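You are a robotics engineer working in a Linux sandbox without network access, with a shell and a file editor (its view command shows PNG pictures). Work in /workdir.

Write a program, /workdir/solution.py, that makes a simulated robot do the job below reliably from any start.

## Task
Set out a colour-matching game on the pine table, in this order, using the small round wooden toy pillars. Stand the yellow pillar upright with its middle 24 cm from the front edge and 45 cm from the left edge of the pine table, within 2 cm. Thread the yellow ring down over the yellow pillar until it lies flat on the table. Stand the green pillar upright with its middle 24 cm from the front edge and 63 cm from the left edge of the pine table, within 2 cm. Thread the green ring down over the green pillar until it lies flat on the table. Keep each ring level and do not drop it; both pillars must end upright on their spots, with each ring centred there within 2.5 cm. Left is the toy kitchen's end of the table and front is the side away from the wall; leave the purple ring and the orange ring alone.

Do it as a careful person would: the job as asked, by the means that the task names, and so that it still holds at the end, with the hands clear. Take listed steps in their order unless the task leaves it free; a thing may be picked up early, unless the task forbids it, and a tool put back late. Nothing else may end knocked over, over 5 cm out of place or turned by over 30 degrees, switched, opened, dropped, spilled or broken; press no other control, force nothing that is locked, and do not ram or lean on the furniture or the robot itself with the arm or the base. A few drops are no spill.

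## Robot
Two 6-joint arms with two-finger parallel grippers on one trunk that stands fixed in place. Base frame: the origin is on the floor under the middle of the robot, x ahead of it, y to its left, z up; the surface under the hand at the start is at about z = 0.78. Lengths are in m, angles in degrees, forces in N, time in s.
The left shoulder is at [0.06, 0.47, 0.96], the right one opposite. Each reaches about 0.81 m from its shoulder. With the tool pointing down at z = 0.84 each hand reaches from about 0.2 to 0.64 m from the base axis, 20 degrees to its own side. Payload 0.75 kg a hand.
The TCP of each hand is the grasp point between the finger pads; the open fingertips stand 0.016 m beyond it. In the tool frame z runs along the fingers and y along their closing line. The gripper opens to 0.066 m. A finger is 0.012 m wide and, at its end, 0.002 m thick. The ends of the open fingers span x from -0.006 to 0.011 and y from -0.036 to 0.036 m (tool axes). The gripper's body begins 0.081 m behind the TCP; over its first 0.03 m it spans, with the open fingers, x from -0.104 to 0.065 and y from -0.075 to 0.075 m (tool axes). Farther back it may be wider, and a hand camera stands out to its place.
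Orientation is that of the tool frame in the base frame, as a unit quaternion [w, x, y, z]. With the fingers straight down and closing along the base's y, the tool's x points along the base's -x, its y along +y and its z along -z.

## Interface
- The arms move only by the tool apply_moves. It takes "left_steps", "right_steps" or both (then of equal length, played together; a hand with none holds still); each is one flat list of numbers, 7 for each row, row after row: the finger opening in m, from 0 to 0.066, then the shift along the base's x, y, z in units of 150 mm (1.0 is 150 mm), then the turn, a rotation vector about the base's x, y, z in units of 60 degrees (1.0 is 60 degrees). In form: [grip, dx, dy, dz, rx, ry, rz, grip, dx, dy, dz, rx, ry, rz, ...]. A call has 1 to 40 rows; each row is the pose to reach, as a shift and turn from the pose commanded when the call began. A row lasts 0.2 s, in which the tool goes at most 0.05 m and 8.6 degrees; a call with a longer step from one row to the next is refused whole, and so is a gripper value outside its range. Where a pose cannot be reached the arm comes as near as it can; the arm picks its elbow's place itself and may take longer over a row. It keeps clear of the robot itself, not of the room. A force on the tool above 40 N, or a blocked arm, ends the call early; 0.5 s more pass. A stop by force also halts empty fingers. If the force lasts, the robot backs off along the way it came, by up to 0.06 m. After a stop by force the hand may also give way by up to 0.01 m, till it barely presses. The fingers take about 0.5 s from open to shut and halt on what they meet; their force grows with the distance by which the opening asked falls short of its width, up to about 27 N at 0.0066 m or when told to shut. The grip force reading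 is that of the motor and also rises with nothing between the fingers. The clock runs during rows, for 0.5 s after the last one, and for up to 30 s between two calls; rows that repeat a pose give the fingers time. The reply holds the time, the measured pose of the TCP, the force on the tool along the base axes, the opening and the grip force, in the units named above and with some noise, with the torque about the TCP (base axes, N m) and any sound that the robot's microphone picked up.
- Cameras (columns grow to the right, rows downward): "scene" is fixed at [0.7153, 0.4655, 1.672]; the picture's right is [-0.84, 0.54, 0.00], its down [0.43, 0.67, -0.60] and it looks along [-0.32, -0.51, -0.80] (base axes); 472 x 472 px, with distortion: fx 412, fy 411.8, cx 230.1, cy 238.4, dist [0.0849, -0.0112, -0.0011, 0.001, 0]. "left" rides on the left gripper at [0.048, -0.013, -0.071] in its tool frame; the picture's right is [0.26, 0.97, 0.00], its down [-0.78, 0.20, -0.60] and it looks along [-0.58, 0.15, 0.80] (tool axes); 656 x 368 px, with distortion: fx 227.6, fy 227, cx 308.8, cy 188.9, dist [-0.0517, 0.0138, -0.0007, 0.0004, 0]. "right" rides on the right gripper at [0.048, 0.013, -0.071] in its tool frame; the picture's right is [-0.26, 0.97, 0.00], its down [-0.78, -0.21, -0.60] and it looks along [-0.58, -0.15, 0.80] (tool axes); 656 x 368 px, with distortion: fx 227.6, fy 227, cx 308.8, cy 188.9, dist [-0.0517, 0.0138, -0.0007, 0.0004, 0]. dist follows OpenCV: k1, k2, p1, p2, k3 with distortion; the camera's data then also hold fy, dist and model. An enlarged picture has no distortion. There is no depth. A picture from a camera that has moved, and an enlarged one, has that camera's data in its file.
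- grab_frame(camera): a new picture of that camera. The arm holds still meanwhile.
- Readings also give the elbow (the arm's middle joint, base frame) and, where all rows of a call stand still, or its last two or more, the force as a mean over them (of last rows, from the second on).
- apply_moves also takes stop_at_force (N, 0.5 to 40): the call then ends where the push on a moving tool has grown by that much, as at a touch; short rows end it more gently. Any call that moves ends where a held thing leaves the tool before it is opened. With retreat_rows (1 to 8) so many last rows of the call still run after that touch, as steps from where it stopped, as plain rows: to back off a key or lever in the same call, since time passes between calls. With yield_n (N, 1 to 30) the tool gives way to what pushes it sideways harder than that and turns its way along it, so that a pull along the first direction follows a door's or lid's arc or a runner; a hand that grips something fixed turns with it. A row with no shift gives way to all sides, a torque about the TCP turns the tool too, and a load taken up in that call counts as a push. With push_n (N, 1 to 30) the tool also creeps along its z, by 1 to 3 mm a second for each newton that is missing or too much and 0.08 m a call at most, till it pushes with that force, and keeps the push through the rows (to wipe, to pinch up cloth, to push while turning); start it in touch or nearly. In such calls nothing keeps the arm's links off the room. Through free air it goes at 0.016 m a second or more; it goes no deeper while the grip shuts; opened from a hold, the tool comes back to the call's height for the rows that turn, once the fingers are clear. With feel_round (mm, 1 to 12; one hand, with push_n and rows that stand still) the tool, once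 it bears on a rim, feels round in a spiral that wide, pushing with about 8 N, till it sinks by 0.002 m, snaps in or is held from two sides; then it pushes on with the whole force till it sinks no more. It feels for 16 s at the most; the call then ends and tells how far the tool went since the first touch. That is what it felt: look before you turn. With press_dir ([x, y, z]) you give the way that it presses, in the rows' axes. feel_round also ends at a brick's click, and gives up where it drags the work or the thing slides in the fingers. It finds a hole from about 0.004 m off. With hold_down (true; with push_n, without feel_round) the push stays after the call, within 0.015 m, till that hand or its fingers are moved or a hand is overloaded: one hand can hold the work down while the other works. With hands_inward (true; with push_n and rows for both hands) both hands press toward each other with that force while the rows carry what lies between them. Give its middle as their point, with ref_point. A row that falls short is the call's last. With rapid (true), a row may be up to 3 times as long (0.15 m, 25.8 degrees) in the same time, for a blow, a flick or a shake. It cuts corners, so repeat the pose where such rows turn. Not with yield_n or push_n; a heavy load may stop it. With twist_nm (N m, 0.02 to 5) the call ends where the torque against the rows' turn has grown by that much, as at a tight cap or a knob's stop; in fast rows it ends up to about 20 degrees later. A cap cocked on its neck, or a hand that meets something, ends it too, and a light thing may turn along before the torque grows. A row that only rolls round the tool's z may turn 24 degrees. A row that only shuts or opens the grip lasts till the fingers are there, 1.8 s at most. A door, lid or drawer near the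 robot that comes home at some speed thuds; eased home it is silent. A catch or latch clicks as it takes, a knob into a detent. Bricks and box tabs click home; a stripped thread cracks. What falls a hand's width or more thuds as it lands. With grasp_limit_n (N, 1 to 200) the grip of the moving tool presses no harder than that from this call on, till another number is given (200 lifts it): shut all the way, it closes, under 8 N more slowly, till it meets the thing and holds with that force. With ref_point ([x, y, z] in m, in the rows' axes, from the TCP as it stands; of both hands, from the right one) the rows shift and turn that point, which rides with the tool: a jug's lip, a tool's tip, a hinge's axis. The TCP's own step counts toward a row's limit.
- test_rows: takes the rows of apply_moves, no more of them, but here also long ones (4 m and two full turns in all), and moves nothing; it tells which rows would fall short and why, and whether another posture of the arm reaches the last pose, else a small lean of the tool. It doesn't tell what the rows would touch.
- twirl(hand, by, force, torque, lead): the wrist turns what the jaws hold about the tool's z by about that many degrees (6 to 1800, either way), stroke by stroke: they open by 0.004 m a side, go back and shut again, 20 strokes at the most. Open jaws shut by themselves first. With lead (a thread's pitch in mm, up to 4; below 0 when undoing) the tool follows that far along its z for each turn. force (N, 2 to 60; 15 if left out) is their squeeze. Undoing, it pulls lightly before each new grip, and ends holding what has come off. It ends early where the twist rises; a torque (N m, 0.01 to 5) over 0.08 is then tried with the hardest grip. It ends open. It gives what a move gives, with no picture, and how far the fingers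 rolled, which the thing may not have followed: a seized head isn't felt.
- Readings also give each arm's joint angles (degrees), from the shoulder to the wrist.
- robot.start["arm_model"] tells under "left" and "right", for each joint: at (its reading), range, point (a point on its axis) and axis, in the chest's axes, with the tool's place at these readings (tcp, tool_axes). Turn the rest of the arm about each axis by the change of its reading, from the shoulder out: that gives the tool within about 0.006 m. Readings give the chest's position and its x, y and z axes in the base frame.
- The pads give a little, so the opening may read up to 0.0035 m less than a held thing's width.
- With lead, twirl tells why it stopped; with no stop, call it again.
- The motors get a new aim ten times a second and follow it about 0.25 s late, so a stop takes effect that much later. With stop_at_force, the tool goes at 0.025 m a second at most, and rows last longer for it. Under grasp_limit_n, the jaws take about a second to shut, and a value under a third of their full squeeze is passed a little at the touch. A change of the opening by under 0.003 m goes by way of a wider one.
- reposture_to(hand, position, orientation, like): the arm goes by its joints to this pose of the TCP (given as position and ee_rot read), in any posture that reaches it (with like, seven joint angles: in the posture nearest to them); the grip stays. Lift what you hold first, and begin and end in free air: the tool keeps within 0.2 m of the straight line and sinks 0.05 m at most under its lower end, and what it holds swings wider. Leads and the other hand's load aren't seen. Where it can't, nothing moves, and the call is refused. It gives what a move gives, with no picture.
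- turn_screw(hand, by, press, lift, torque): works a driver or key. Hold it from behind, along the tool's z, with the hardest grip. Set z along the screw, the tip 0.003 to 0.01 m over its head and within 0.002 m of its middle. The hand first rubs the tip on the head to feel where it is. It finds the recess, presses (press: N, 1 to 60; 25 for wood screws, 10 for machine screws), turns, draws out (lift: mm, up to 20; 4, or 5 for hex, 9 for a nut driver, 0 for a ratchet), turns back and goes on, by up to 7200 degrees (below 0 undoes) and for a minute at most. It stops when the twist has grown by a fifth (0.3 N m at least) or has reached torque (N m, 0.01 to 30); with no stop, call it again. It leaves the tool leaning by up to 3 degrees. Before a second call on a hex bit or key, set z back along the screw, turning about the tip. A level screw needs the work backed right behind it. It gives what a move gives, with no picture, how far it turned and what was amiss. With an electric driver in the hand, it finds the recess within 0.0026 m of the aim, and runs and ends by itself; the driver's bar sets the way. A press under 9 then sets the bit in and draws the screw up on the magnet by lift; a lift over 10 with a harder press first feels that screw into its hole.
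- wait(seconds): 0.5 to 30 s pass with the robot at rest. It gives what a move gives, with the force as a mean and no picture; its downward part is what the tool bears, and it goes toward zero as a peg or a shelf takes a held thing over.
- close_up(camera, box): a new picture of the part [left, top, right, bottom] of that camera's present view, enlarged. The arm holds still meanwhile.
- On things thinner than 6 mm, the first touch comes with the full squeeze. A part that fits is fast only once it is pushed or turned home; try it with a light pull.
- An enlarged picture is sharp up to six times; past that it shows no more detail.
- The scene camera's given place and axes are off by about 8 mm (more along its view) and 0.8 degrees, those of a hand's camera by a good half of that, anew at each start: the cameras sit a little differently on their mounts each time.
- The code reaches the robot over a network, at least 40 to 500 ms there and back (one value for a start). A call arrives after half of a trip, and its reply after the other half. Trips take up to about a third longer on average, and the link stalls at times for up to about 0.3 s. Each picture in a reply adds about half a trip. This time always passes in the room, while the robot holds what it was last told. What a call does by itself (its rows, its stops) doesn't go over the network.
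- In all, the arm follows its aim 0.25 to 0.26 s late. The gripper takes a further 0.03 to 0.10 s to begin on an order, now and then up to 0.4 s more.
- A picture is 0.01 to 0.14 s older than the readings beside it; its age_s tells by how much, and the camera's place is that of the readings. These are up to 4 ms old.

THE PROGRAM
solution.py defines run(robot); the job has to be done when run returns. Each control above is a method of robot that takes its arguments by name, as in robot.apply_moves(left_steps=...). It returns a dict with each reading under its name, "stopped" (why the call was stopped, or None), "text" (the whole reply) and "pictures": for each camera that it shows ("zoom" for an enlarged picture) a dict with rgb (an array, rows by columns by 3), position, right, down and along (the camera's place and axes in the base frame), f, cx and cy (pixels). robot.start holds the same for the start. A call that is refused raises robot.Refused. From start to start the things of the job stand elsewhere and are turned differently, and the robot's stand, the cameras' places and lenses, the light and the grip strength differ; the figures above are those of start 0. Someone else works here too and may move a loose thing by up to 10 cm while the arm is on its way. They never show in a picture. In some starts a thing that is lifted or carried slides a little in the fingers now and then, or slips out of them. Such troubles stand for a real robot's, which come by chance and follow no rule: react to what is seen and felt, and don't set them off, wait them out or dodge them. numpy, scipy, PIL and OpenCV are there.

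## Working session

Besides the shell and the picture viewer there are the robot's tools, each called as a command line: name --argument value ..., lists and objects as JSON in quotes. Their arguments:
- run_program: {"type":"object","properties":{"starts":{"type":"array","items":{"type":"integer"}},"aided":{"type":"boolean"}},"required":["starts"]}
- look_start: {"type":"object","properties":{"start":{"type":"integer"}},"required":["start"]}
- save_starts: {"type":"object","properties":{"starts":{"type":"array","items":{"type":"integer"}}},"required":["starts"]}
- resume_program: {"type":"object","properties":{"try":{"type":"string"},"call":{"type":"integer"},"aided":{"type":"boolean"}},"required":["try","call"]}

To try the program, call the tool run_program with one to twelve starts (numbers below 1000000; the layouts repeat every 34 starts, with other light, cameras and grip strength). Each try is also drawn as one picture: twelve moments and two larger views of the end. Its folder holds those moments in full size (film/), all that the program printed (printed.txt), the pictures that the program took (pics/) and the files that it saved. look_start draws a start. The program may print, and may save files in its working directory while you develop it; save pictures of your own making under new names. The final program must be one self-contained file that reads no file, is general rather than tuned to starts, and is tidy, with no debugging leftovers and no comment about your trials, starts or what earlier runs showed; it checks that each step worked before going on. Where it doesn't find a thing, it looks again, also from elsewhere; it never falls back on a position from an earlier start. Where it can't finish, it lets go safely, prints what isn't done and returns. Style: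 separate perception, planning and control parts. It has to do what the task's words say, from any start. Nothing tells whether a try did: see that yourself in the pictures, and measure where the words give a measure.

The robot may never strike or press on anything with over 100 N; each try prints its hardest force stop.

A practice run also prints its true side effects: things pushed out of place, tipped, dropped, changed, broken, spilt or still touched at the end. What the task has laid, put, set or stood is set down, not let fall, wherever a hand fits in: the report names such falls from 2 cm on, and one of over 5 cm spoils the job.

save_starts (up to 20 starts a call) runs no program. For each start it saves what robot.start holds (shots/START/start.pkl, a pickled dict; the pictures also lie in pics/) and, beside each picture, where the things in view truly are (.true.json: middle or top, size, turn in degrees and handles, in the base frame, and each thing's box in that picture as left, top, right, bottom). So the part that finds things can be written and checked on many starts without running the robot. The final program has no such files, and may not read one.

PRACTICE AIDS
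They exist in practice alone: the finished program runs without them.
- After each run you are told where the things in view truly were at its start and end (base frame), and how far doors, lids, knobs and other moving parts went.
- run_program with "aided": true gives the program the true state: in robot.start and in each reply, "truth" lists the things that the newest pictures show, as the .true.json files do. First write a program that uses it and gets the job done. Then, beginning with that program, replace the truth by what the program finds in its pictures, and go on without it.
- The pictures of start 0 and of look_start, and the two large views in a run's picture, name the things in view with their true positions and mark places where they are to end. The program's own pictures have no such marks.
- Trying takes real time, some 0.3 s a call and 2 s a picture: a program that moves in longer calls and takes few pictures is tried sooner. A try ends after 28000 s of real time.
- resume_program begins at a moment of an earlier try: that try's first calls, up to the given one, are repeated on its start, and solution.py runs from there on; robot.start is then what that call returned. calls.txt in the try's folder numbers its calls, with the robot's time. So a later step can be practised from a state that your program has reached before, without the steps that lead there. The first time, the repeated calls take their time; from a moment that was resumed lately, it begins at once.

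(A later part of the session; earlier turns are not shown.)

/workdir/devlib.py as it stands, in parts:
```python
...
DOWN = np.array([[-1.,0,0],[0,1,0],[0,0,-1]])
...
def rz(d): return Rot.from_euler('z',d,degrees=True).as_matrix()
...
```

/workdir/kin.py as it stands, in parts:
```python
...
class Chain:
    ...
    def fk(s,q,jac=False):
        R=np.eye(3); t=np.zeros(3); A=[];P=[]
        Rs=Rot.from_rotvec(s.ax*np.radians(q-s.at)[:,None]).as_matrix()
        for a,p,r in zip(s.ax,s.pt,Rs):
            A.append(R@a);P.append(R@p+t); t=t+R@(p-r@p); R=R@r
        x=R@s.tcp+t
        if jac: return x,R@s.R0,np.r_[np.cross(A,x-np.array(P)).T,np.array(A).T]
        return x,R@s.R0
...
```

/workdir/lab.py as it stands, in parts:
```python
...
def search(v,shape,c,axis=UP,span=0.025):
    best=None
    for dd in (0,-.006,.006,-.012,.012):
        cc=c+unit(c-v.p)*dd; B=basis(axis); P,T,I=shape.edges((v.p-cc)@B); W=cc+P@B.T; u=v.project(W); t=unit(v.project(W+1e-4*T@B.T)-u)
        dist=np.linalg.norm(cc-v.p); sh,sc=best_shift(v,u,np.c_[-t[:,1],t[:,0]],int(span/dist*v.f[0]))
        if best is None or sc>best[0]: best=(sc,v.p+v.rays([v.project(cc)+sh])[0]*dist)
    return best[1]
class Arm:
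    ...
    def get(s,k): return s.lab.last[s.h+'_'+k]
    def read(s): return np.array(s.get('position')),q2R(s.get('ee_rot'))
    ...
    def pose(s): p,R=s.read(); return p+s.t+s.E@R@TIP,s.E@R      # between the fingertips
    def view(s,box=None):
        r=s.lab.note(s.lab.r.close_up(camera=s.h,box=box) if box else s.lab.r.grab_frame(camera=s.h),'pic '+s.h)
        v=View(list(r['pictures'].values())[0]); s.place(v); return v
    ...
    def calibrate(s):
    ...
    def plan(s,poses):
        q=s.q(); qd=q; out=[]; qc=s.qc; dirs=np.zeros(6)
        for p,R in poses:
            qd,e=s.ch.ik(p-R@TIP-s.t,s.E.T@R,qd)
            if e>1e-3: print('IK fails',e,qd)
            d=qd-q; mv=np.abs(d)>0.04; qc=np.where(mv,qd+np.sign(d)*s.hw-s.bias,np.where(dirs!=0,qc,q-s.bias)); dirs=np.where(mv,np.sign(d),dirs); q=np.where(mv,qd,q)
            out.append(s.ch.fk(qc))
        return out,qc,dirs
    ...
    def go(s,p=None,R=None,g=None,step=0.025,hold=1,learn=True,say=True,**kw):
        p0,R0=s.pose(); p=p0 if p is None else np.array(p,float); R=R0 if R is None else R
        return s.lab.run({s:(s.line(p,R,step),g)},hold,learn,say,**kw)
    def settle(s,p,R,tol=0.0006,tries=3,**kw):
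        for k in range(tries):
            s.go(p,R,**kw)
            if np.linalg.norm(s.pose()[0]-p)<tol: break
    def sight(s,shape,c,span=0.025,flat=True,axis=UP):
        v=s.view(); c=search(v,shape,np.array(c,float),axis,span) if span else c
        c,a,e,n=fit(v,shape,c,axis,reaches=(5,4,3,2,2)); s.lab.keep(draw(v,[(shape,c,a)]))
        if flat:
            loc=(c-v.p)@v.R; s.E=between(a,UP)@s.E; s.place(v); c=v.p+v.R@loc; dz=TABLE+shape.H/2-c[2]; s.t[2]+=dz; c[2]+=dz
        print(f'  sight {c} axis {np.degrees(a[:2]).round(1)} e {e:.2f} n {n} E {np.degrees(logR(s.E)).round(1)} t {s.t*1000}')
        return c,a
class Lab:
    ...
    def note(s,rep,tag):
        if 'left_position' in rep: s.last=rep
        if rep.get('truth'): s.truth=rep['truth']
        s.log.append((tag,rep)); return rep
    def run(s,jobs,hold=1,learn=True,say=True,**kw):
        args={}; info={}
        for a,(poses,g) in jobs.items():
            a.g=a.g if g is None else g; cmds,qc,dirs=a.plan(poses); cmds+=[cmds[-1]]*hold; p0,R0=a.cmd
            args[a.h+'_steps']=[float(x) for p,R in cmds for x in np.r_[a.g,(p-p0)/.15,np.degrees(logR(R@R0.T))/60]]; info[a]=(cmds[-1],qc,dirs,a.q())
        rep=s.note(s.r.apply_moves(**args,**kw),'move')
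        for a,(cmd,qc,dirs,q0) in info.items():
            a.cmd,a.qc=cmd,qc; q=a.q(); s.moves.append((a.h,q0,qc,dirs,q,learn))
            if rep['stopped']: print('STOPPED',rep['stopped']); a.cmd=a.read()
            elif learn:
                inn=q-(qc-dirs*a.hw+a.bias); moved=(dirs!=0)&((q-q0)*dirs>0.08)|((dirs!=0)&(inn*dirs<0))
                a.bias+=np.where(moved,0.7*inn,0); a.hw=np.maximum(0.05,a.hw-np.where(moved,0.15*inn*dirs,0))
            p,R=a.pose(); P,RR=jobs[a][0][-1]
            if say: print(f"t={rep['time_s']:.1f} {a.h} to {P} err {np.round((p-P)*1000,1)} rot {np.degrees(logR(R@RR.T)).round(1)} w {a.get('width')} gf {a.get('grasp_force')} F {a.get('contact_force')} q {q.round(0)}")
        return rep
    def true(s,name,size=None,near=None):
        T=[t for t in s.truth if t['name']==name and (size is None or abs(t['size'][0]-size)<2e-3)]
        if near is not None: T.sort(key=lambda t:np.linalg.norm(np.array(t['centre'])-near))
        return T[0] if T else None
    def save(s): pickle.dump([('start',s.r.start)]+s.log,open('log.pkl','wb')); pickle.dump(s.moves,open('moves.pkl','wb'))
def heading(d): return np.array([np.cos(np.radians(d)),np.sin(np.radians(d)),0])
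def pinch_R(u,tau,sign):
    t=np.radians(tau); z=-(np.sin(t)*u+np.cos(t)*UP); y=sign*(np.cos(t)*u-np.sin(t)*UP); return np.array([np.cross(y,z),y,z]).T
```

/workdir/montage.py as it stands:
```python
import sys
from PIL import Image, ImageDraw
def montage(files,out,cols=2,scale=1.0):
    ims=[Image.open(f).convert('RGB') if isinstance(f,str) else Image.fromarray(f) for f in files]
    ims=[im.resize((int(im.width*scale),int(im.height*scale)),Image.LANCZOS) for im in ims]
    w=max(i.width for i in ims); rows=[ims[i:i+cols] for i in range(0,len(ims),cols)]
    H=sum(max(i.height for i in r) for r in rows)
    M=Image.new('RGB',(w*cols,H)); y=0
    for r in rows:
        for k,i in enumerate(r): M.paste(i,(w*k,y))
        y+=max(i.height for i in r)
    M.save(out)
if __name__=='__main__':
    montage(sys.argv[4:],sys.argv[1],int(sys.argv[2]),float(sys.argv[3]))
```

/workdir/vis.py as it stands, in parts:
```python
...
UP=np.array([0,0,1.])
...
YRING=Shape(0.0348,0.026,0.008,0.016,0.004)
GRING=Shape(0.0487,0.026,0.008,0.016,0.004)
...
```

run_program --starts '[0]' --aided true

```text
start 0: the program ran to its end; ended at 78 s after 49 calls; force stops 0; side effects: none; picture: runs/006_start0/film.png
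truly, at the start (base frame, m): toy pillar middle [0.379, 0.08, 0.81], turned 107.0 degrees; pine table top [0.47, -0.245, 0.78], turned -90.0 degrees; stacking ring middle [0.391, 0.235, 0.793], turned 44.0 degrees; toy pillar middle [0.396, 0.027, 0.81], turned -36.0 degrees; stacking ring middle [0.368, -0.092, 0.793], turned 45.0 degrees; letter block X middle [0.486, -0.35, 0.799], turned -90.0 degrees; letter block V middle [0.555, -0.333, 0.799], turned -90.0 degrees; letter block W middle [0.386, -0.43, 0.799], turned -90.0 degrees; board book middle [0.646, -0.3, 0.788], turned -90.0 degrees; letter block Y middle [0.506, -0.43, 0.799], turned -90.0 degrees
truly, at the end (base frame, m): toy pillar middle [0.379, 0.08, 0.81], turned 107.0 degrees; pine table top [0.47, -0.245, 0.78], turned -90.0 degrees; stacking ring middle [0.391, 0.235, 0.793], turned 44.0 degrees; toy pillar middle [0.396, 0.027, 0.81], turned -36.0 degrees; stacking ring middle [0.345, -0.065, 0.793], turned 39.0 degrees; letter block V middle [0.555, -0.333, 0.799], turned -90.0 degrees; board book middle [0.646, -0.3, 0.788], turned -90.0 degrees; letter block W middle [0.386, -0.43, 0.799], turned -90.0 degrees; letter block Y middle [0.506, -0.43, 0.799], turned -90.0 degrees; letter block I middle [0.779, -0.105, 0.803], turned -92.0 degrees; letter block M middle [0.779, -0.159, 0.803], turned -90.0 degrees; letter block E middle [0.779, -0.047, 0.803], turned -95.0 degrees; letter block R middle [0.779, -0.218, 0.803], turned -96.0 degrees; letter block A middle [0.779, 0.014, 0.803], turned -87.0 degrees; letter block J middle [0.837, -0.103, 0.803], turned -83.0 degrees; letter block N middle [0.837, -0.158, 0.803], turned -95.0 degrees
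  0.3] w 0.0371 gf 0.1 F [23.2, 14.1, -8.1] q [ 31.  60.  51.  40.  98. -34.]
  sight [ 0.3595 -0.0749  0.793 ] axis [-0.1 -0.2] e 0.26 n 143 E [ 1.2 -1.6 -0. ] t [ 0.      0.     -2.5691]
t=50.4 right to [ 0.3991 -0.0977  0.7965] err [-0.2 -0.2  1.7] rot [0.  0.  0.3] w 0.0371 gf 0.1 F [22.1, 12.9, -6.7] q [ 32.  60.  53.  41.  95. -35.]
t=51.4 right to [ 0.3991 -0.0977  0.7965] err [-0.9 -0.  -0.4] rot [-0.   0.  -0.1] w 0.0371 gf 0.1 F [-7.0, -4.3, 5.8] q [ 32.  60.  54.  41.  95. -35.]
  sight [ 0.3592 -0.0749  0.793 ] axis [0.  0.1] e 0.24 n 132 E [ 1.4 -1.6 -0. ] t [ 0.      0.     -3.0114]
t=53.7 right to [ 0.3884 -0.0917  0.7955] err [ 0.9  1.4 -0.1] rot [-0.1 -0.1  0.1] w 0.0371 gf 0.0 F [21.8, 13.8, -8.0] q [ 33.  59.  55.  41.  94. -34.]
t=54.7 right to [ 0.3884 -0.0917  0.7955] err [1.  1.4 0.2] rot [-0.1 -0.1  0.1] w 0.0371 gf 0.1 F [3.4, 3.6, -7.4] q [ 33.  59.  55.  41.  94. -34.]
  sight [ 0.3595 -0.0748  0.7927] axis [ 0.1 -0. ] e 0.27 n 134 E [ 1.4 -1.6 -0. ] t [ 0.      0.     -3.0114]
   TRUE before ([0.356, -0.075, 0.793], 0, 38.0)
t=56.6 right to [ 0.3894 -0.0903  0.7957] err [3.4 1.5 9.9] rot [ 0.7 -0.8 -0.1] w 0.0 gf 21.2 F [-12.8, -8.0, 3.1] q [ 33.  58.  55.  41.  94. -34.]
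  sight [ 0.3556 -0.0741  0.7985] axis [4.8 1.8] e 0.55 n 62 E [ 1.4 -1.6 -0. ] t [ 0.      0.     -3.0114]
   TRUE closed ([0.345, -0.065, 0.793], 0, 39.0)
t=59.3 right to [ 0.3928 -0.0888  0.8356] err [2.5 1.1 1.6] rot [-0.  -0.2 -0.1] w 0.0 gf 21.3 F [-0.9, -0.6, -6.6] q [ 33.  56.  53.  41.  98. -31.]
  sight [ 0.3556 -0.0768  0.8388] axis [ 0.4 -0.7] e 0.61 n 40 E [ 1.4 -1.6 -0. ] t [ 0.      0.     -3.0114]
   TRUE lifted ([0.345, -0.065, 0.793], 0, 39.0)
  sight [ 0.3512 -0.0697  0.8355] axis [ 0.2 -0. ] e 0.57 n 42 E [ 1.4 -1.6 -0. ] t [ 0.      0.     -3.0114]
   TRUE waited ([0.345, -0.065, 0.793], 0, 39.0)
t=73.7 right to [ 0.3928 -0.0888  0.8056] err [-1.4 -0.8 -1.4] rot [-0.1  0.3  0.3] w 0.0 gf 21.7 F [-5.4, -3.2, 4.8] q [ 33.  59.  54.  41.  95. -33.]
t=75.1 right to [ 0.3914 -0.0896  0.8042] err [ 0.  -0.3 -0.7] rot [ 0.1 -0.1  0. ] w 0.0406 gf 0.1 F [1.8, 1.2, -2.8] q [ 33.  59.  54.  41.  95. -34.]
t=76.3 right to [ 0.4144 -0.1013  0.8156] err [-0.2 -0.8 -0. ] rot [0.3 0.3 0.3] w 0.0406 gf 0.0 F [-22.2, -13.5, 3.9] q [ 30.  61.  47.  41. 100. -32.]
t=77.7 right to [ 0.4188 -0.1038  0.8656] err [0.5 2.4 1.8] rot [-0.1  0.1 -0.1] w 0.0406 gf 0.0 F [-0.8, 0.6, -8.0] q [ 30.  58.  43.  42. 105. -27.]
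   TRUE down ([0.345, -0.065, 0.793], 0, 39.0)
```

```bash
cd /workdir; head -28 runs/006_start0/printed.txt | cut -c1-175; P=runs/006_start0; python3 montage.py view/m.png 2 1 $P/dbg01.png $P/dbg04.png $P/dbg05.png $P/dbg06.png
```

```text
t=1.8 left to [0.35 0.3  1.  ] err [2.5 0.9 3.7] rot [ 0.  -0.2 -0.2] w 0.0659 gf 0.0 F [14.9, -9.7, 3.9] q [ 30.  -4. 102.  -0.  81.  30.]
t=3.3 right to [ 0.36 -0.12  0.93] err [1.7 0.5 1.9] rot [-0.1  0.   0.2] w 0.0659 gf 0.0 F [11.6, 15.2, 0.5] q [49. 23. 80. -0. 77. 49.]
left mount [ 2.3158  0.4792  2.3295 -2.3672  3.8352 12.0858] 0.052512647765422873 67
right mount [-5.6514  1.7097  5.5927 -5.8662 -6.1683  7.3527] 0.043982386656769686 72
t=9.7 right to [ 0.42 -0.12  0.92] err [-0.2 -0.4 -1.3] rot [ 0.3  1.4 -0.6] w 0.0659 gf 0.0 F [-19.3, -12.9, -3.2] q [ 33.  42.  55.  28.  97. -27.]
=== pinch right 0.098 55 (0.0045, 0.0035)
t=11.5 right to [ 0.421  -0.1226  0.842 ] err [-2.7  0.1 -0.8] rot [-0.2  0.7 -0.3] w 0.0331 gf 0.0 F [-22.7, -9.9, 4.1] q [ 27.  60.  49.  45. 104. -34.]
  sight [ 0.371  -0.0921  0.793 ] axis [1.6 1.2] e 0.25 n 156 E [ 1.2 -1.6  0. ] t [ 0.      0.     -2.9587]
t=13.8 right to [ 0.4218 -0.1214  0.8068] err [-0.9  0.7 -1.4] rot [-0.2  0.4 -0.1] w 0.0331 gf 0.0 F [-23.8, -13.1, 5.0] q [ 27.  66.  44.  45. 105. -34.]
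t=14.7 right to [ 0.4218 -0.1214  0.8068] err [-0.6 -1.1 -3.4] rot [-0.3  0.4 -0.5] w 0.0331 gf 0.0 F [23.9, 11.7, -6.4] q [ 27.  66.  44.  45. 104. -34.]
  sight [ 0.371  -0.0922  0.793 ] axis [0.1 0. ] e 0.23 n 155 E [ 1.3 -1.7 -0. ] t [ 0.      0.     -2.9029]
t=17.0 right to [ 0.4131 -0.1165  0.7968] err [ 0.6 -1.3 -1. ] rot [-0.1  0.1 -0.2] w 0.0331 gf 0.0 F [20.1, 8.9, -7.6] q [ 28.  65.  47.  45. 102. -35.]
t=18.0 right to [ 0.4131 -0.1165  0.7968] err [-0.4 -0.2 -0.5] rot [-0.  -0.1  0.1] w 0.0331 gf 0.0 F [-6.6, -2.6, -2.3] q [ 28.  65.  47.  45. 102. -35.]
  sight [ 0.3715 -0.0924  0.793 ] axis [-0.1 -0. ] e 0.25 n 132 E [ 1.3 -1.6 -0. ] t [ 0.      0.     -3.1861]
t=20.4 right to [ 0.4032 -0.1107  0.7958] err [-0.3 -0.6 -0.3] rot [-0.2  0.   0.2] w 0.0331 gf 0.0 F [25.4, 11.4, -6.8] q [ 29.  63.  50.  45. 101. -36.]
t=21.3 right to [ 0.4032 -0.1107  0.7958] err [-1.5  0.5 -0.2] rot [-0.1 -0.   0.4] w 0.0331 gf 0.1 F [22.6, 12.5, -6.8] q [ 29.  63.  50.  45. 101. -36.]
  sight [ 0.3702 -0.0912  0.7929] axis [-0. -0.] e 0.20 n 125 E [ 1.3 -1.6 -0. ] t [ 0.      0.     -3.1861]
   TRUE before ([0.367, -0.091, 0.793], 0, 44.0)
t=23.2 right to [ 0.4017 -0.1101  0.7955] err [1.6 1.2 7.5] rot [ 0.6 -1.   0.2] w 0.0 gf 21.1 F [-0.2, -0.3, 2.1] q [ 29.  62.  51.  45. 101. -37.]
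  sight [ 0.37   -0.092   0.7998] axis [-0.9 -0. ] e 0.70 n 43 E [ 1.3 -1.6 -0. ] t [ 0.      0.     -3.1861]
   TRUE closed ([0.356, -0.075, 0.793], 0, 38.0)
t=26.1 right to [ 0.4033 -0.109   0.833 ] err [-2.6 -0.9 -1. ] rot [-0.6  0.9  0.1] w 0.0 gf 20.7 F [13.7, 7.0, -7.5] q [ 29.  60.  51.  46. 103. -33.]
  sight [ 0.3645 -0.0765  0.8272] axis [ 6.1 -2.6] e 0.53 n 45 E [ 1.3 -1.6 -0. ] t [ 0.      0.     -3.1861]
   TRUE lifted ([0.356, -0.075, 0.793], 0, 38.0)
  sight [ 0.3649 -0.084   0.8289] axis [1.9 1.1] e 0.51 n 49 E [ 1.3 -1.6 -0. ] t [ 0.      0.     -3.1861]
   TRUE waited ([0.356, -0.075, 0.793], 0, 38.0)
t=40.4 right to [ 0.4033 -0.109   0.803 ] err [2.6 2.2 4.4] rot [ 0.8 -0.9  0.3] w 0.0 gf 21.3 F [-17.0, -10.3, 5.3] q [ 29.  63.  49.  45. 101. -36.]
t=41.7 right to [ 0.406  -0.1068  0.8073] err [ 0.   0.1 -0.1] rot [-0.  -0.1 -0.2] w 0.0371 gf 0.0 F [5.6, 3.1, -2.2] q [ 29.  62.  50.  45. 101. -36.]
```

View /workdir/view/m.png

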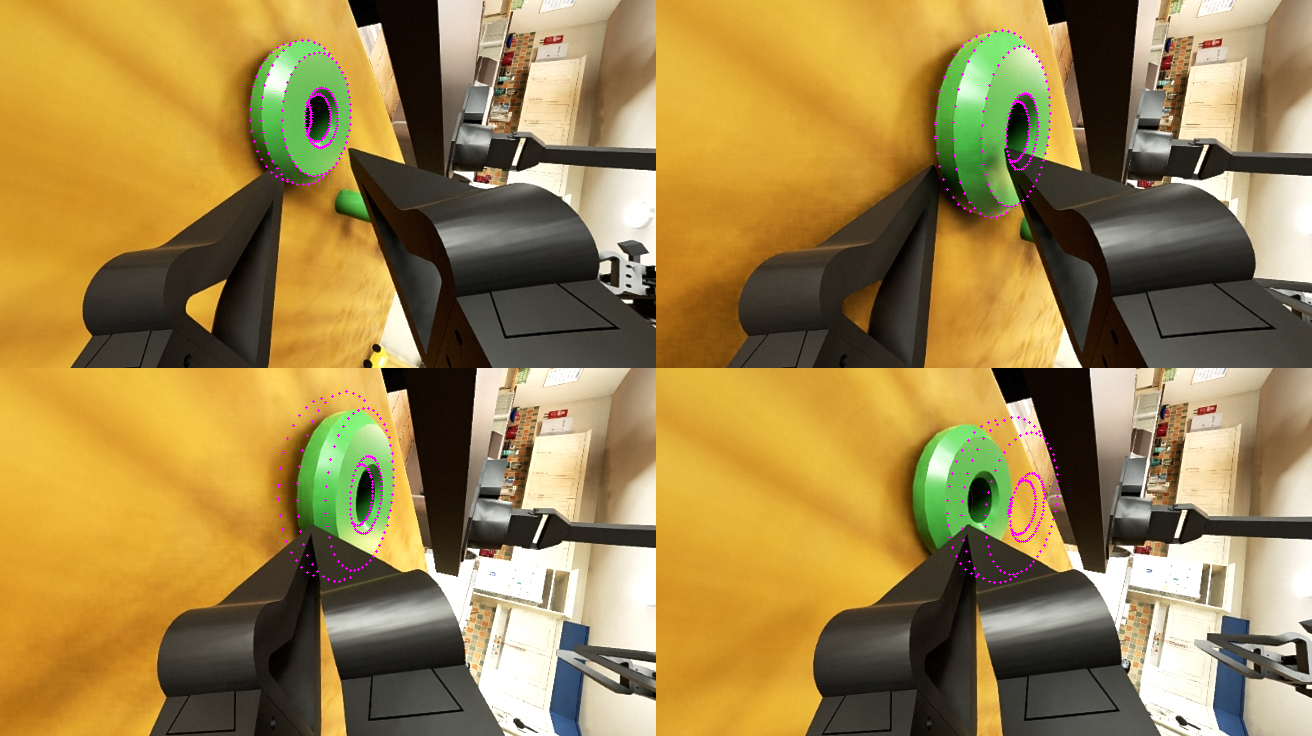

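```bash
cd /workdir; sed -i 's/for dd in (0,-.006,.006,-.012,.012):/for dd in (0,-.005,.005,-.01,.01,.016,.022,-.016):/' lab.py; cat > solution.py <<'EOF'
import sys
sys.path.insert(0,'/workdir')
from lab import *
def report(L,size,tag):
    t=L.true('stacking ring',size); print('   TRUE',tag,t and (t['centre'],t['tilt'],t['yaw']))
def tc(L,size): return np.array(L.true('stacking ring',size)['centre'])
def rel(a,c,u):
    d=a.pose()[0]-c; return f'tip r {d@u*1000:.1f} side {d@np.cross(UP,u)*1000:.1f} z {d[2]*1000+13:.1f} w {a.get("width")} gf {a.get("grasp_force")}'
def push_probe(L,a,sh,size,u):
    R=pinch_R(u,52,-1); c=tc(L,size); a.go(c+u*0.08+UP*0.04,R,0.001,say=False)
    c,_=a.sight(sh,c)
    for z in (0.0235,0.021,0.013,0.006,0.003):
        a.settle(c+u*(size/2+0.006)+UP*(z-0.013),R,tries=2,say=False); c,_=a.sight(sh,c,0.008)
        a.go(c+u*(size/2-0.010)+UP*(z-0.013),R,step=0.002,learn=False,say=False); c0=c; c,_=a.sight(sh,c-u*0.007,0.012,flat=False)
        print('PUSH',z,rel(a,c,u),'moved',np.round((c-c0)*1000,1)); report(L,size,'')
    a.go(c+u*0.08+UP*0.06,R,say=False)
def hole_probe(L,a,sh,size):
    R=rz(0)@DOWN; c=tc(L,size); a.go(c+UP*0.08,R,0.004,say=False); c,_=a.sight(sh,c)
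    for z in (0.024,0.020,0.015):
        a.settle(c+UP*0.02,R,tries=2,g=0.015,say=False); c,_=a.sight(sh,c,0.008)
        a.settle(c+UP*(z-0.013),R,step=0.003,tries=2,say=False)
        a.go(g=0.05,hold=5,learn=False,say=False); c,_=a.sight(sh,c,0.008,flat=False); print('HOLE',z,rel(a,c,np.array([1.,0,0]))); report(L,size,'')
        if z<0.021:
            p=a.pose()[0]; a.go(p+UP*0.01,R,step=0.003,say=False); a.view(); report(L,size,'lift'); a.go(p,R,step=0.003,say=False)
        a.go(g=0.015,hold=3,learn=False,say=False)
    a.go(c+UP*0.08,R,say=False)
def chord(L,a,sh,size,off,z=0.006):
    R=DOWN; u=np.array([-1.,0,0]); c=tc(L,size); a.go(c+UP*0.06+u*0.04,R,0.066,say=False); c,_=a.sight(sh,c)
    a.settle(c+u*(off+0.02)+UP*(z-0.013),R,tries=2,say=False); c,_=a.sight(sh,c,0.008)
    a.settle(c+u*off+UP*(z-0.013),R,step=0.003,tries=2,say=False); c,_=a.sight(sh,c,0.008,flat=False); print('CHORD',off,'open',rel(a,c,u))
    a.go(g=0.0,hold=5,learn=False,say=False); c,ax=a.sight(sh,c,0.015,flat=False); print('CHORD closed',rel(a,c,u)); report(L,size,'')
    if a.get('width')>0.02:
        p=a.pose()[0]; a.go(p+UP*0.015,R,step=0.005,say=False); c,ax=a.sight(sh,c+UP*0.015,0.015,flat=False); print('CHORD lifted',rel(a,c,u)); report(L,size,'')
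        L.note(L.r.wait(seconds=10),'wait'); c,ax=a.sight(sh,c,0.015,flat=False); print('CHORD waited',rel(a,c,u)); report(L,size,'')
        a.go(p,R,step=0.005,say=False)
    a.go(g=0.066,hold=3,learn=False,say=False); a.go(a.pose()[0]+u*0.02,R,say=False); a.go(a.pose()[0]+UP*0.05,R,say=False); a.view()
def run(robot):
    L=Lab(robot); l,r=L.arms['left'],L.arms['right']
    try:
        l.go([0.35,0.3,1.0],DOWN); r.go([0.36,-0.12,0.93],DOWN)
        l.calibrate(); r.calibrate()
        hole_probe(L,r,GRING,0.098)
        u=heading(-10)
        r.go([0.45,-0.12,0.92],pinch_R(u,30,-1 ))
        push_probe(L,r,GRING,0.098,u)
        r.go([0.4,-0.2,0.95],DOWN)
        for off in (0.018,0.023,0.028): chord(L,l,YRING,0.07,off)
    finally: L.save()
EOF
```

```text
(no output)
```

run_program --starts '[0]' --aided true

```text
start 0: the program crashed; ended at 76 s after 49 calls; force stops 0; side effects: stack ring was dropped, not set down; picture: runs/007_start0/film.png
truly, at the start (base frame, m): toy pillar middle [0.379, 0.08, 0.81], turned 107.0 degrees; pine table top [0.47, -0.245, 0.78], turned -90.0 degrees; stacking ring middle [0.391, 0.235, 0.793], turned 44.0 degrees; toy pillar middle [0.396, 0.027, 0.81], turned -36.0 degrees; stacking ring middle [0.368, -0.092, 0.793], turned 45.0 degrees; letter block X middle [0.486, -0.35, 0.799], turned -90.0 degrees; letter block V middle [0.555, -0.333, 0.799], turned -90.0 degrees; letter block W middle [0.386, -0.43, 0.799], turned -90.0 degrees; board book middle [0.646, -0.3, 0.788], turned -90.0 degrees; letter block Y middle [0.506, -0.43, 0.799], turned -90.0 degrees
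truly, at the end (base frame, m): toy pillar middle [0.379, 0.08, 0.81], turned 107.0 degrees; pine table top [0.47, -0.245, 0.78], turned -90.0 degrees; stacking ring middle [0.391, 0.235, 0.793], turned 44.0 degrees; toy pillar middle [0.396, 0.027, 0.81], turned -36.0 degrees; stacking ring middle [0.408, -0.113, 0.793], turned 120.0 degrees; letter block X middle [0.486, -0.35, 0.799], turned -90.0 degrees; letter block V middle [0.555, -0.333, 0.799], turned -90.0 degrees; board book middle [0.646, -0.3, 0.788], turned -90.0 degrees; letter block Y middle [0.506, -0.43, 0.799], turned -90.0 degrees; letter block W middle [0.386, -0.43, 0.799], turned -90.0 degrees; letter block M middle [0.779, -0.159, 0.803], turned -90.0 degrees; letter block R middle [0.779, -0.218, 0.803], turned -96.0 degrees; letter block I middle [0.779, -0.105, 0.803], turned -92.0 degrees; letter block E middle [0.779, -0.047, 0.803], turned -95.0 degrees; letter block A middle [0.779, 0.014, 0.803], turned -87.0 degrees; letter block N middle [0.837, -0.158, 0.803], turned -95.0 degrees
779 126.     -32.9724]
IK fails 0.03696687761262851 [ 29.7446  70.       2.      27.478  126.     -32.2903]
IK fails 0.05529298260976645 [ 29.7226  70.       2.      28.127  126.     -31.5825]
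IK fails 0.0745869676491204 [ 29.6983  70.       2.      28.8272 126.     -30.8464]
  sight [ 0.4204 -0.1308  0.793 ] axis [-4.6  1.6] e 0.70 n 36 E [14.5  6.6  0. ] t [  0.       0.     -77.3622]
IK fails 0.007422414444686575 [ 30.657   62.4038  25.1658  22.7629 120.9086 -37.8331]
IK fails 0.011756916295775195 [ 30.7398  69.2337  12.0336  24.4401 126.     -34.4788]
IK fails 0.051567856745793714 [ 30.7697  63.0312  22.      23.6423 121.608  -36.4776]
IK fails 0.05340822708416887 [ 30.8446  62.4507  22.      23.6061 120.7485 -36.3297]
IK fails 0.05539106320972701 [ 30.9148  62.1043  22.      23.5819 120.2345 -36.1791]
IK fails 0.0575151996454064 [ 30.9825  61.8745  22.      23.5644 119.8925 -36.0272]
IK fails 0.05977628931433702 [ 31.0483  61.7109  22.      23.5519 119.6486 -35.8746]
IK fails 0.062168092768165206 [ 31.1126  61.5886  22.      23.5435 119.4659 -35.7213]
IK fails 0.06468315535188474 [ 31.1755  61.4939  22.      23.5391 119.3241 -35.5677]
IK fails 0.06731328967846581 [ 31.237   61.4184  22.      23.5383 119.211  -35.4136]
IK fails 0.07004996017952328 [ 31.2972  61.3569  22.      23.541  119.1187 -35.2591]
Traceback (most recent call last):
  File "solution.py", line 45, in run
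    push_probe(L,r,GRING,0.098,u)
    ~~~~~~~~~~^^^^^^^^^^^^^^^^^^^
  File "solution.py", line 14, in push_probe
    a.go(c+u*(size/2-0.010)+UP*(z-0.013),R,step=0.002,learn=False,say=False); c0=c; c,_=a.sight(sh,c-u*0.007,0.012,flat=False)
    ~~~~^^^^^^^^^^^^^^^^^^^^^^^^^^^^^^^^^^^^^^^^^^^^^^^^^^^^^^^^^^^^^^^^^^^^
  File "/workdir/lab.py", line 74, in go
    return s.lab.run({s:(s.line(p,R,step),g)},hold,learn,say,**kw)
           ~~~~~~~~~^^^^^^^^^^^^^^^^^^^^^^^^^^^^^^^^^^^^^^^^^^^^^^
  File "/workdir/lab.py", line 99, in run
    rep=s.note(s.r.apply_moves(**args,**kw),'move')
               ~~~~~~~~~~~~~~~^^^^^^^^^^^^^
Refused: row 8 steps farther than a row can; nothing moved
```

```bash
cd /workdir; D=$(ls -d runs/*_start0 | tail -1); echo $D; grep -v '^t=' $D/printed.txt | sed 's/ E \[.*//' | cut -c1-150 | awk '/sight/{s=$0;next}{ if(/PUSH|HOLE|CHORD/) print $0, "|", substr(s,34); else print}'
```

```text
runs/007_start0
left mount [ 2.311   0.4799  2.3348 -2.5003  3.6987 12.0007] 0.04730783773717542 67
right mount [-5.6514  1.7097  5.5927 -5.8662 -6.1683  7.3527] 0.043982386656769686 72
HOLE 0.024 tip r -0.5 side -0.0 z 24.1 w 0.0254 gf 0.1 |  axis [-0.6 -0.2] e 0.27 n 128
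   TRUE  ([0.372, -0.09, 0.793], 1, 40.0)
HOLE 0.02 tip r 0.3 side -0.2 z 21.6 w 0.023 gf 0.0 |  axis [ 0.4 -0.4] e 0.24 n 126
   TRUE  ([0.372, -0.09, 0.793], 0, 41.0)
   TRUE lift ([0.372, -0.089, 0.802], 1, 40.0)
HOLE 0.015 tip r -0.6 side -0.2 z 15.4 w 0.016 gf 0.1 |  axis [-0.  -0.2] e 0.21 n 108
   TRUE  ([0.372, -0.09, 0.793], 0, 41.0)
   TRUE lift ([0.372, -0.09, 0.801], 0, 41.0)
IK fails 0.007405231857372402 [ 34.3139  70.       2.      25.1651 126.     -27.7082]
IK fails 0.016259818594843132 [ 33.8992  69.7711   2.      24.9185 126.     -33.6063]
IK fails 0.018500607653767258 [ 31.715   60.3399  22.      25.5539 118.675  -38.9616]
IK fails 0.03729755536334883 [ 30.0348  60.3436  22.      27.1714 118.67   -40.1057]
IK fails 0.056539457793299025 [ 28.5017  60.3476  22.      28.6282 118.7558 -41.1276]
IK fails 0.07612466781922186 [ 27.103   60.3514  22.      29.9571 118.8603 -42.0312]
IK fails 0.09598836437575836 [ 25.8196  60.3549  22.      31.1916 118.9703 -42.8243]
IK fails 0.014511160209828207 [ 31.2302  57.7998  22.      25.8395 119.4976 -38.9724]
IK fails 0.025270273954882107 [ 30.3043  60.118   22.      26.4712 119.1914 -39.6046]
IK fails 0.029051519383523215 [ 29.4332  60.6338  22.      26.9441 119.0728 -40.269 ]
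IK fails 0.049685658078267546 [ 28.616   60.8883  22.      27.3046 119.0276 -40.9219]
IK fails 0.037062297214051104 [ 29.0959  61.914   22.      27.3428 119.3001 -40.2643]
IK fails 0.04238321926336007 [ 28.8471  61.1392  22.      27.3372 119.096  -40.5968]
IK fails 0.049684246350817404 [ 28.6151  60.8883  22.      27.3044 119.0276 -40.9223]
IK fails 0.002727116772881298 [ 29.0151  70.       2.      29.566  126.     -33.5137]
IK fails 0.010027612455778543 [ 29.1738  70.       2.      28.8422 126.     -34.2164]
IK fails 0.013831834490366506 [ 29.3172  70.       2.      28.8893 126.     -33.737 ]
IK fails 0.018563505855418126 [ 29.4567  70.       2.      28.9525 126.     -33.2524]
IK fails 0.023379452555463847 [ 29.592   70.       2.      29.0315 126.     -32.7631]
IK fails 0.02815978962777741 [ 29.723   70.       2.      29.1265 126.     -32.2685]
IK fails 0.03290159464968691 [ 29.8497  70.       2.      29.2376 126.     -31.7686]
IK fails 0.03761692894720223 [ 29.9722  70.       2.      29.3648 126.     -31.2629]
IK fails 0.042316542794733444 [ 30.0906  70.       2.      29.5079 126.     -30.7514]
IK fails 0.047008204618816316 [ 30.205   70.       2.      29.667  126.     -30.2336]
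IK fails 0.051697324393864666 [ 30.3156  70.       2.      29.8422 126.     -29.7093]
IK fails 0.05638769925624916 [ 30.4224  70.       2.      30.0335 126.     -29.1781]
IK fails 0.06108206402664594 [ 30.5255  70.       2.      30.2413 126.     -28.6396]
PUSH 0.0235 tip r 26.8 side 13.6 z 81.1 w 0.0 gf 21.4 moved [ -8.   -4.1 -16.5] |  axis [-4.8 -0.2] e 0.75 n 46
   TRUE  ([0.408, -0.113, 0.793], 0, 120.0)
IK fails 0.011239772363167512 [ 31.9848  67.1181   6.8903  28.0292 125.3564 -31.4113]
IK fails 0.02626754951003844 [ 31.3805  69.3112   6.8903  27.9466 126.     -31.8124]
IK fails 0.035961584423180114 [ 30.8171  70.       6.8903  27.6898 126.     -32.2451]
IK fails 0.048336368332155336 [ 30.2823  70.       6.8903  27.3437 126.     -32.6935]
IK fails 0.06469234517394956 [ 29.7736  70.       6.8903  26.9356 126.     -33.1367]
IK fails 0.0109010138453341 [ 29.7812  70.       2.      26.3245 126.     -33.6343]
IK fails 0.021234105899927823 [ 29.7643  70.       2.      26.8779 126.     -32.9724]
IK fails 0.03696687761262851 [ 29.7446  70.       2.      27.478  126.     -32.2903]
IK fails 0.05529298260976645 [ 29.7226  70.       2.      28.127  126.     -31.5825]
IK fails 0.0745869676491204 [ 29.6983  70.       2.      28.8272 126.     -30.8464]
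IK fails 0.007422414444686575 [ 30.657   62.4038  25.1658  22.7629 120.9086 -37.8331]
IK fails 0.011756916295775195 [ 30.7398  69.2337  12.0336  24.4401 126.     -34.4788]
IK fails 0.051567856745793714 [ 30.7697  63.0312  22.      23.6423 121.608  -36.4776]
IK fails 0.05340822708416887 [ 30.8446  62.4507  22.      23.6061 120.7485 -36.3297]
IK fails 0.05539106320972701 [ 30.9148  62.1043  22.      23.5819 120.2345 -36.1791]
IK fails 0.0575151996454064 [ 30.9825  61.8745  22.      23.5644 119.8925 -36.0272]
IK fails 0.05977628931433702 [ 31.0483  61.7109  22.      23.5519 119.6486 -35.8746]
IK fails 0.062168092768165206 [ 31.1126  61.5886  22.      23.5435 119.4659 -35.7213]
IK fails 0.06468315535188474 [ 31.1755  61.4939  22.      23.5391 119.3241 -35.5677]
IK fails 0.06731328967846581 [ 31.237   61.4184  22.      23.5383 119.211  -35.4136]
IK fails 0.07004996017952328 [ 31.2972  61.3569  22.      23.541  119.1187 -35.2591]
Traceback (most recent call last):
  File "solution.py", line 45, in run
    push_probe(L,r,GRING,0.098,u)
    ~~~~~~~~~~^^^^^^^^^^^^^^^^^^^
  File "solution.py", line 14, in push_probe
  File "/workdir/lab.py", line 74, in go
    return s.lab.run({s:(s.line(p,R,step),g)},hold,learn,say,**kw)
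           ~~~~~~~~~^^^^^^^^^^^^^^^^^^^^^^^^^^^^^^^^^^^^^^^^^^^^^^
  File "/workdir/lab.py", line 99, in run
    rep=s.note(s.r.apply_moves(**args,**kw),'move')
               ~~~~~~~~~~~~~~~^^^^^^^^^^^^^
Refused: row 8 steps farther than a row can; nothing moved
```

```bash
cd /workdir; sed -i "s/if e>1e-3: print('IK fails',e,qd)/if e>1e-3: raise RuntimeError(f'IK fails {e} {qd}')/" lab.py
python3 - <<'EOF'
s=open('solution.py').read()
s=s.replace("""        hole_probe(L,r,GRING,0.098)
        u=heading(-10)
        r.go([0.45,-0.12,0.92],pinch_R(u,30,-1 ))
        push_probe(L,r,GRING,0.098,u)
        r.go([0.4,-0.2,0.95],DOWN)
        for off in (0.018,0.023,0.028): chord(L,l,YRING,0.07,off)
""","""        for off in (0.022,0.026,0.029,0.032): chord(L,l,YRING,0.07,off)
        u=heading(-40)
        r.go([0.43,-0.14,0.92],pinch_R(u,30,-1 ))
        push_probe(L,r,GRING,0.098,u)
""").replace("(0.0235,0.021,0.013,0.006,0.003)","(0.0235,0.013,0.004)").replace("size/2-0.010","size/2-0.008")
open('solution.py','w').write(s)
EOF
cat > show.sh <<'EOF'
D=$(ls -d runs/* | tail -1); echo $D; grep -v '^t=' $D/printed.txt | sed 's/ E \[.*//' | cut -c1-170 | awk '/sight/{s=$0;next}{ if(/PUSH|HOLE|CHORD/) print $0, "|", substr(s,34); else print}'
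EOF
```

```text
(no output)
```

run_program --starts '[0]' --aided true

```text
start 0: the program ran to its end; ended at 173 s after 99 calls; force stops 0; side effects: none; picture: runs/008_start0/film.png
truly, at the start (base frame, m): toy pillar middle [0.379, 0.08, 0.81], turned 107.0 degrees; pine table top [0.47, -0.245, 0.78], turned -90.0 degrees; stacking ring middle [0.391, 0.235, 0.793], turned 44.0 degrees; toy pillar middle [0.396, 0.027, 0.81], turned -36.0 degrees; stacking ring middle [0.368, -0.092, 0.793], turned 45.0 degrees; letter block X middle [0.486, -0.35, 0.799], turned -90.0 degrees; letter block V middle [0.555, -0.333, 0.799], turned -90.0 degrees; letter block W middle [0.386, -0.43, 0.799], turned -90.0 degrees; board book middle [0.646, -0.3, 0.788], turned -90.0 degrees; letter block Y middle [0.506, -0.43, 0.799], turned -90.0 degrees
truly, at the end (base frame, m): toy pillar middle [0.379, 0.08, 0.81], turned 107.0 degrees; pine table top [0.47, -0.245, 0.78], turned -90.0 degrees; stacking ring middle [0.389, 0.231, 0.793], turned 43.0 degrees; toy pillar middle [0.396, 0.027, 0.81], turned -36.0 degrees; stacking ring middle [0.351, -0.075, 0.793], turned 40.0 degrees; letter block V middle [0.555, -0.333, 0.799], turned -90.0 degrees; board book middle [0.646, -0.3, 0.788], turned -90.0 degrees; letter block W middle [0.386, -0.43, 0.799], turned -90.0 degrees; letter block Y middle [0.506, -0.43, 0.799], turned -90.0 degrees; letter block I middle [0.779, -0.105, 0.803], turned -92.0 degrees; letter block M middle [0.779, -0.159, 0.803], turned -90.0 degrees; letter block E middle [0.779, -0.047, 0.803], turned -95.0 degrees; letter block R middle [0.779, -0.218, 0.803], turned -96.0 degrees; letter block A middle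 [0.779, 0.014, 0.803], turned -87.0 degrees; toy car middle [0.679, 0.46, 0.802], turned -60.0 degrees; toy van middle [0.741, 0.341, 0.802], turned -110.0 degrees
.0503 gf 26.8
   TRUE  ([0.389, 0.236, 0.807], 0, 43.0)
  sight [0.395  0.2344 0.8103] axis [-0.5  0.1] e 0.27 n 182 E [ 1.1 -1.9  0. ] t [ 0.     0.    -0.752]
CHORD waited tip r 29.3 side 0.2 z 7.0 w 0.0503 gf 26.5
   TRUE  ([0.392, 0.235, 0.81], 0, 43.0)
  sight [0.3917 0.231  0.793 ] axis [0.3 0.5] e 0.25 n 204 E [ 1.6 -2.3  0. ] t [ 0.      0.     -1.5329]
  sight [0.3913 0.2313 0.793 ] axis [-0.3 -0.6] e 0.28 n 198 E [ 1. -2.  0.] t [ 0.      0.     -0.7024]
  sight [0.3915 0.2304 0.7928] axis [-0.1  0.1] e 0.28 n 193 E [ 1. -2.  0.] t [ 0.      0.     -0.7024]
CHORD 0.032 open tip r 32.2 side -0.8 z 5.8 w 0.0659 gf 0.0
  sight [0.3918 0.2313 0.793 ] axis [0.  0.2] e 0.29 n 183 E [ 1. -2.  0.] t [ 0.      0.     -0.7024]
CHORD closed tip r 31.8 side 0.2 z 6.5 w 0.0488 gf 27.3
   TRUE  ([0.389, 0.231, 0.793], 0, 43.0)
  sight [0.3916 0.2309 0.8076] axis [-0.3  0.3] e 0.27 n 192 E [ 1. -2.  0.] t [ 0.      0.     -0.7024]
CHORD lifted tip r 31.9 side 0.1 z 6.5 w 0.0488 gf 27.1
   TRUE  ([0.389, 0.231, 0.808], 0, 43.0)
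  sight [0.3939 0.2297 0.8115] axis [-0.7  0.7] e 0.27 n 189 E [ 1. -2.  0.] t [ 0.      0.     -0.7024]
CHORD waited tip r 31.9 side 0.2 z 6.2 w 0.0488 gf 27.4
   TRUE  ([0.391, 0.23, 0.812], 1, 43.0)
t=147.2 right to [ 0.43 -0.14  0.92] err [0.5 0.7 0.3] rot [ 0.5  1.2 -0.5] w 0.0659 gf 0.1 F [-18.7, -9.4, -1.5] q [ 30.  38.  63.  29.  91. -22.]
  sight [ 0.3705 -0.0917  0.793 ] axis [1.7 1. ] e 0.22 n 162 E [ 1.  -1.7  0. ] t [ 0.      0.     -2.7597]
  sight [ 0.3704 -0.0916  0.793 ] axis [ 0.  -0.2] e 0.22 n 147 E [ 0.8 -1.8  0. ] t [ 0.      0.     -3.0052]
  sight [ 0.3647 -0.0857  0.7927] axis [0.1 0. ] e 0.25 n 139 E [ 0.8 -1.8  0. ] t [ 0.      0.     -3.0052]
PUSH 0.0235 tip r 49.8 side -0.8 z 21.6 w 0.0 gf 21.1 moved [-5.7  5.9 -0.3]
   TRUE  ([0.362, -0.086, 0.793], 0, 44.0)
  sight [ 0.3646 -0.0859  0.793 ] axis [0.1 0.1] e 0.24 n 148 E [ 1.  -1.8  0. ] t [ 0.     0.    -2.579]
  sight [ 0.3585 -0.0799  0.7933] axis [ 0.1 -0.2] e 0.17 n 141 E [ 1.  -1.8  0. ] t [ 0.     0.    -2.579]
PUSH 0.013 tip r 49.6 side -1.6 z 11.1 w 0.0 gf 20.8 moved [-6.1  6.1  0.3]
   TRUE  ([0.356, -0.08, 0.793], 0, 42.0)
  sight [ 0.3586 -0.0799  0.793 ] axis [-0.  -0.1] e 0.17 n 143 E [ 0.8 -1.8  0. ] t [ 0.     0.    -3.038]
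  sight [ 0.3536 -0.0751  0.7929] axis [0.1 0.1] e 0.13 n 143 E [ 0.8 -1.8  0. ] t [ 0.     0.    -3.038]
PUSH 0.004 tip r 48.9 side 0.4 z 3.8 w 0.0 gf 20.5 moved [-5.   4.8 -0.1]
   TRUE  ([0.351, -0.075, 0.793], 0, 41.0)
```

```bash
cd /workdir; bash show.sh
```

```text
runs/008_start0
left mount [ 2.311   0.4799  2.3348 -2.5003  3.6987 12.0007] 0.04730783773717542 67
right mount [-5.6738  1.7108  5.6033 -5.397  -7.1742  7.6691] 0.05248681903821505 72
CHORD 0.022 open tip r 21.9 side 0.1 z 5.9 w 0.0659 gf 0.0 | is [-0.  0.] e 0.27 n 186
CHORD closed tip r 22.2 side -0.1 z 6.0 w 0.0566 gf 27.2 | is [-0.3 -0. ] e 0.25 n 170
   TRUE  ([0.391, 0.235, 0.793], 0, 44.0)
CHORD lifted tip r 22.3 side 0.1 z 6.1 w 0.0566 gf 27.3 | is [-0.1 -0.3] e 0.25 n 183
   TRUE  ([0.391, 0.236, 0.808], 0, 45.0)
CHORD waited tip r 22.3 side 0.1 z 6.0 w 0.0566 gf 26.7 | is [-0.5  0.1] e 0.25 n 188
   TRUE  ([0.394, 0.233, 0.812], 0, 45.0)
CHORD 0.026 open tip r 25.0 side -1.2 z 7.0 w 0.0659 gf 0.0 | is [-0.2 -0.1] e 0.26 n 186
CHORD closed tip r 25.7 side 0.1 z 6.7 w 0.0538 gf 26.6 | is [-0.3 -0. ] e 0.25 n 178
   TRUE  ([0.39, 0.236, 0.793], 0, 43.0)
CHORD lifted tip r 25.7 side 0.2 z 6.7 w 0.0538 gf 26.7 | is [-0.5 -0.4] e 0.27 n 180
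   TRUE  ([0.389, 0.236, 0.807], 0, 44.0)
CHORD waited tip r 25.7 side 0.2 z 6.5 w 0.0538 gf 27.1 | is [-0.9 -0.1] e 0.23 n 185
   TRUE  ([0.391, 0.234, 0.811], 1, 44.0)
CHORD 0.029 open tip r 29.3 side -1.2 z 6.6 w 0.0659 gf 0.0 | is [-0.1  0.1] e 0.32 n 195
CHORD closed tip r 29.2 side 0.1 z 7.2 w 0.0503 gf 26.6 | is [-0.1 -0. ] e 0.25 n 177
   TRUE  ([0.39, 0.236, 0.793], 0, 43.0)
CHORD lifted tip r 29.3 side 0.1 z 7.3 w 0.0503 gf 26.8 | is [-0.2 -0.1] e 0.27 n 186
   TRUE  ([0.389, 0.236, 0.807], 0, 43.0)
CHORD waited tip r 29.3 side 0.2 z 7.0 w 0.0503 gf 26.5 | is [-0.5  0.1] e 0.27 n 182
   TRUE  ([0.392, 0.235, 0.81], 0, 43.0)
CHORD 0.032 open tip r 32.2 side -0.8 z 5.8 w 0.0659 gf 0.0 | is [-0.1  0.1] e 0.28 n 193
CHORD closed tip r 31.8 side 0.2 z 6.5 w 0.0488 gf 27.3 | is [0.  0.2] e 0.29 n 183
   TRUE  ([0.389, 0.231, 0.793], 0, 43.0)
CHORD lifted tip r 31.9 side 0.1 z 6.5 w 0.0488 gf 27.1 | is [-0.3  0.3] e 0.27 n 192
   TRUE  ([0.389, 0.231, 0.808], 0, 43.0)
CHORD waited tip r 31.9 side 0.2 z 6.2 w 0.0488 gf 27.4 | is [-0.7  0.7] e 0.27 n 189
   TRUE  ([0.391, 0.23, 0.812], 1, 43.0)
PUSH 0.0235 tip r 49.8 side -0.8 z 21.6 w 0.0 gf 21.1 moved [-5.7  5.9 -0.3] |  axis [0.1 0. ] e 0.25 n 139
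   TRUE  ([0.362, -0.086, 0.793], 0, 44.0)
PUSH 0.013 tip r 49.6 side -1.6 z 11.1 w 0.0 gf 20.8 moved [-6.1  6.1  0.3] |  axis [ 0.1 -0.2] e 0.17 n 141
   TRUE  ([0.356, -0.08, 0.793], 0, 42.0)
PUSH 0.004 tip r 48.9 side 0.4 z 3.8 w 0.0 gf 20.5 moved [-5.   4.8 -0.1] |  axis [0.1 0.1] e 0.13 n 143
   TRUE  ([0.351, -0.075, 0.793], 0, 41.0)
```

```bash
cd /workdir; python3 - <<'EOF'
s=open('lab.py').read()
s=s.replace("cmds+=[cmds[-1]]*hold; p0,R0=a.cmd","cmds+=[cmds[-1]]*hold; p0,R0=a.cmd\n            if relax and dirs.any(): cmds+=[cmds[-1],a.ch.fk(qc-dirs*a.hw)]")
s=s.replace("def run(s,jobs,hold=1,learn=True,say=True,**kw):","def run(s,jobs,hold=1,learn=True,say=True,relax=True,**kw):")
open('lab.py','w').write(s)
EOF
cat > solution.py <<'EOF'
import sys
sys.path.insert(0,'/workdir')
from lab import *
def report(L,size,tag):
    t=L.true('stacking ring',size); return f"TRUE {t and (t['centre'],t['tilt'],t['yaw'])}"
def tc(L,size): return np.array(L.true('stacking ring',size)['centre'])
def rel(a,c,u):
    d=a.pose()[0]-c; return f'tip r {d@u*1000:.1f} side {d@np.cross(UP,u)*1000:.1f} z {d[2]*1000+13:.1f} w {a.get("width")} gf {a.get("grasp_force")}'
def fork_R(u,tau):
    t=np.radians(tau); z=-(np.sin(t)*u+np.cos(t)*UP); x=np.cos(t)*u-np.sin(t)*UP; return np.array([x,np.cross(z,x),z]).T
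def chord(L,a,sh,size,off,hd=180,tau=0,z=0.005,force=200):
    u=heading(hd); R=fork_R(u,tau); c=tc(L,size); a.go(c+UP*0.05+u*(off+0.015),R,0.066,say=False); c,_=a.sight(sh,c)
    a.go(c+u*(off+0.015)+UP*(z-0.012),R,say=False); c,_=a.sight(sh,c,0.008)
    a.settle(c+u*off+UP*(z-0.013),R,step=0.003,tries=2,say=False); c,_=a.sight(sh,c,0.008,flat=False); print('CHORD',size,off,hd,tau,force,'open',rel(a,c,u))
    a.go(g=0.0,hold=5,learn=False,say=False,grasp_limit_n=force); a.view(); c,ax=a.sight(sh,tc(L,size),0.02,flat=False); print('  CHORD closed',rel(a,c,u),report(L,size,''))
    if a.get('width')>0.02:
        p=a.pose()[0]; a.go(p+UP*0.012,R,step=0.004,say=False); L.note(L.r.wait(seconds=10),'wait'); c,ax=a.sight(sh,c+UP*0.012,0.015,flat=False); print('  CHORD waited',rel(a,c,u),report(L,size,''))
        a.go(p,R,step=0.005,say=False)
    a.go(g=0.066,hold=3,learn=False,say=False); a.go(a.pose()[0]+u*0.015,R,say=False); a.go(a.pose()[0]+UP*0.05,R,say=False); a.view()
def run(robot):
    L=Lab(robot); l,r=L.arms['left'],L.arms['right']
    try:
        l.go([0.35,0.3,1.0],DOWN); r.go([0.36,-0.12,0.93],DOWN)
        l.calibrate(); r.calibrate()
        for hd,tau in ((180,0),(188,0),(196,0),(204,-8),(180,15)): chord(L,r,GRING,0.098,0.040,hd,tau)
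        for off in (0.035,0.038,0.041): chord(L,l,YRING,0.07,off)
    finally: L.save()
EOF
```

```text
(no output)
```

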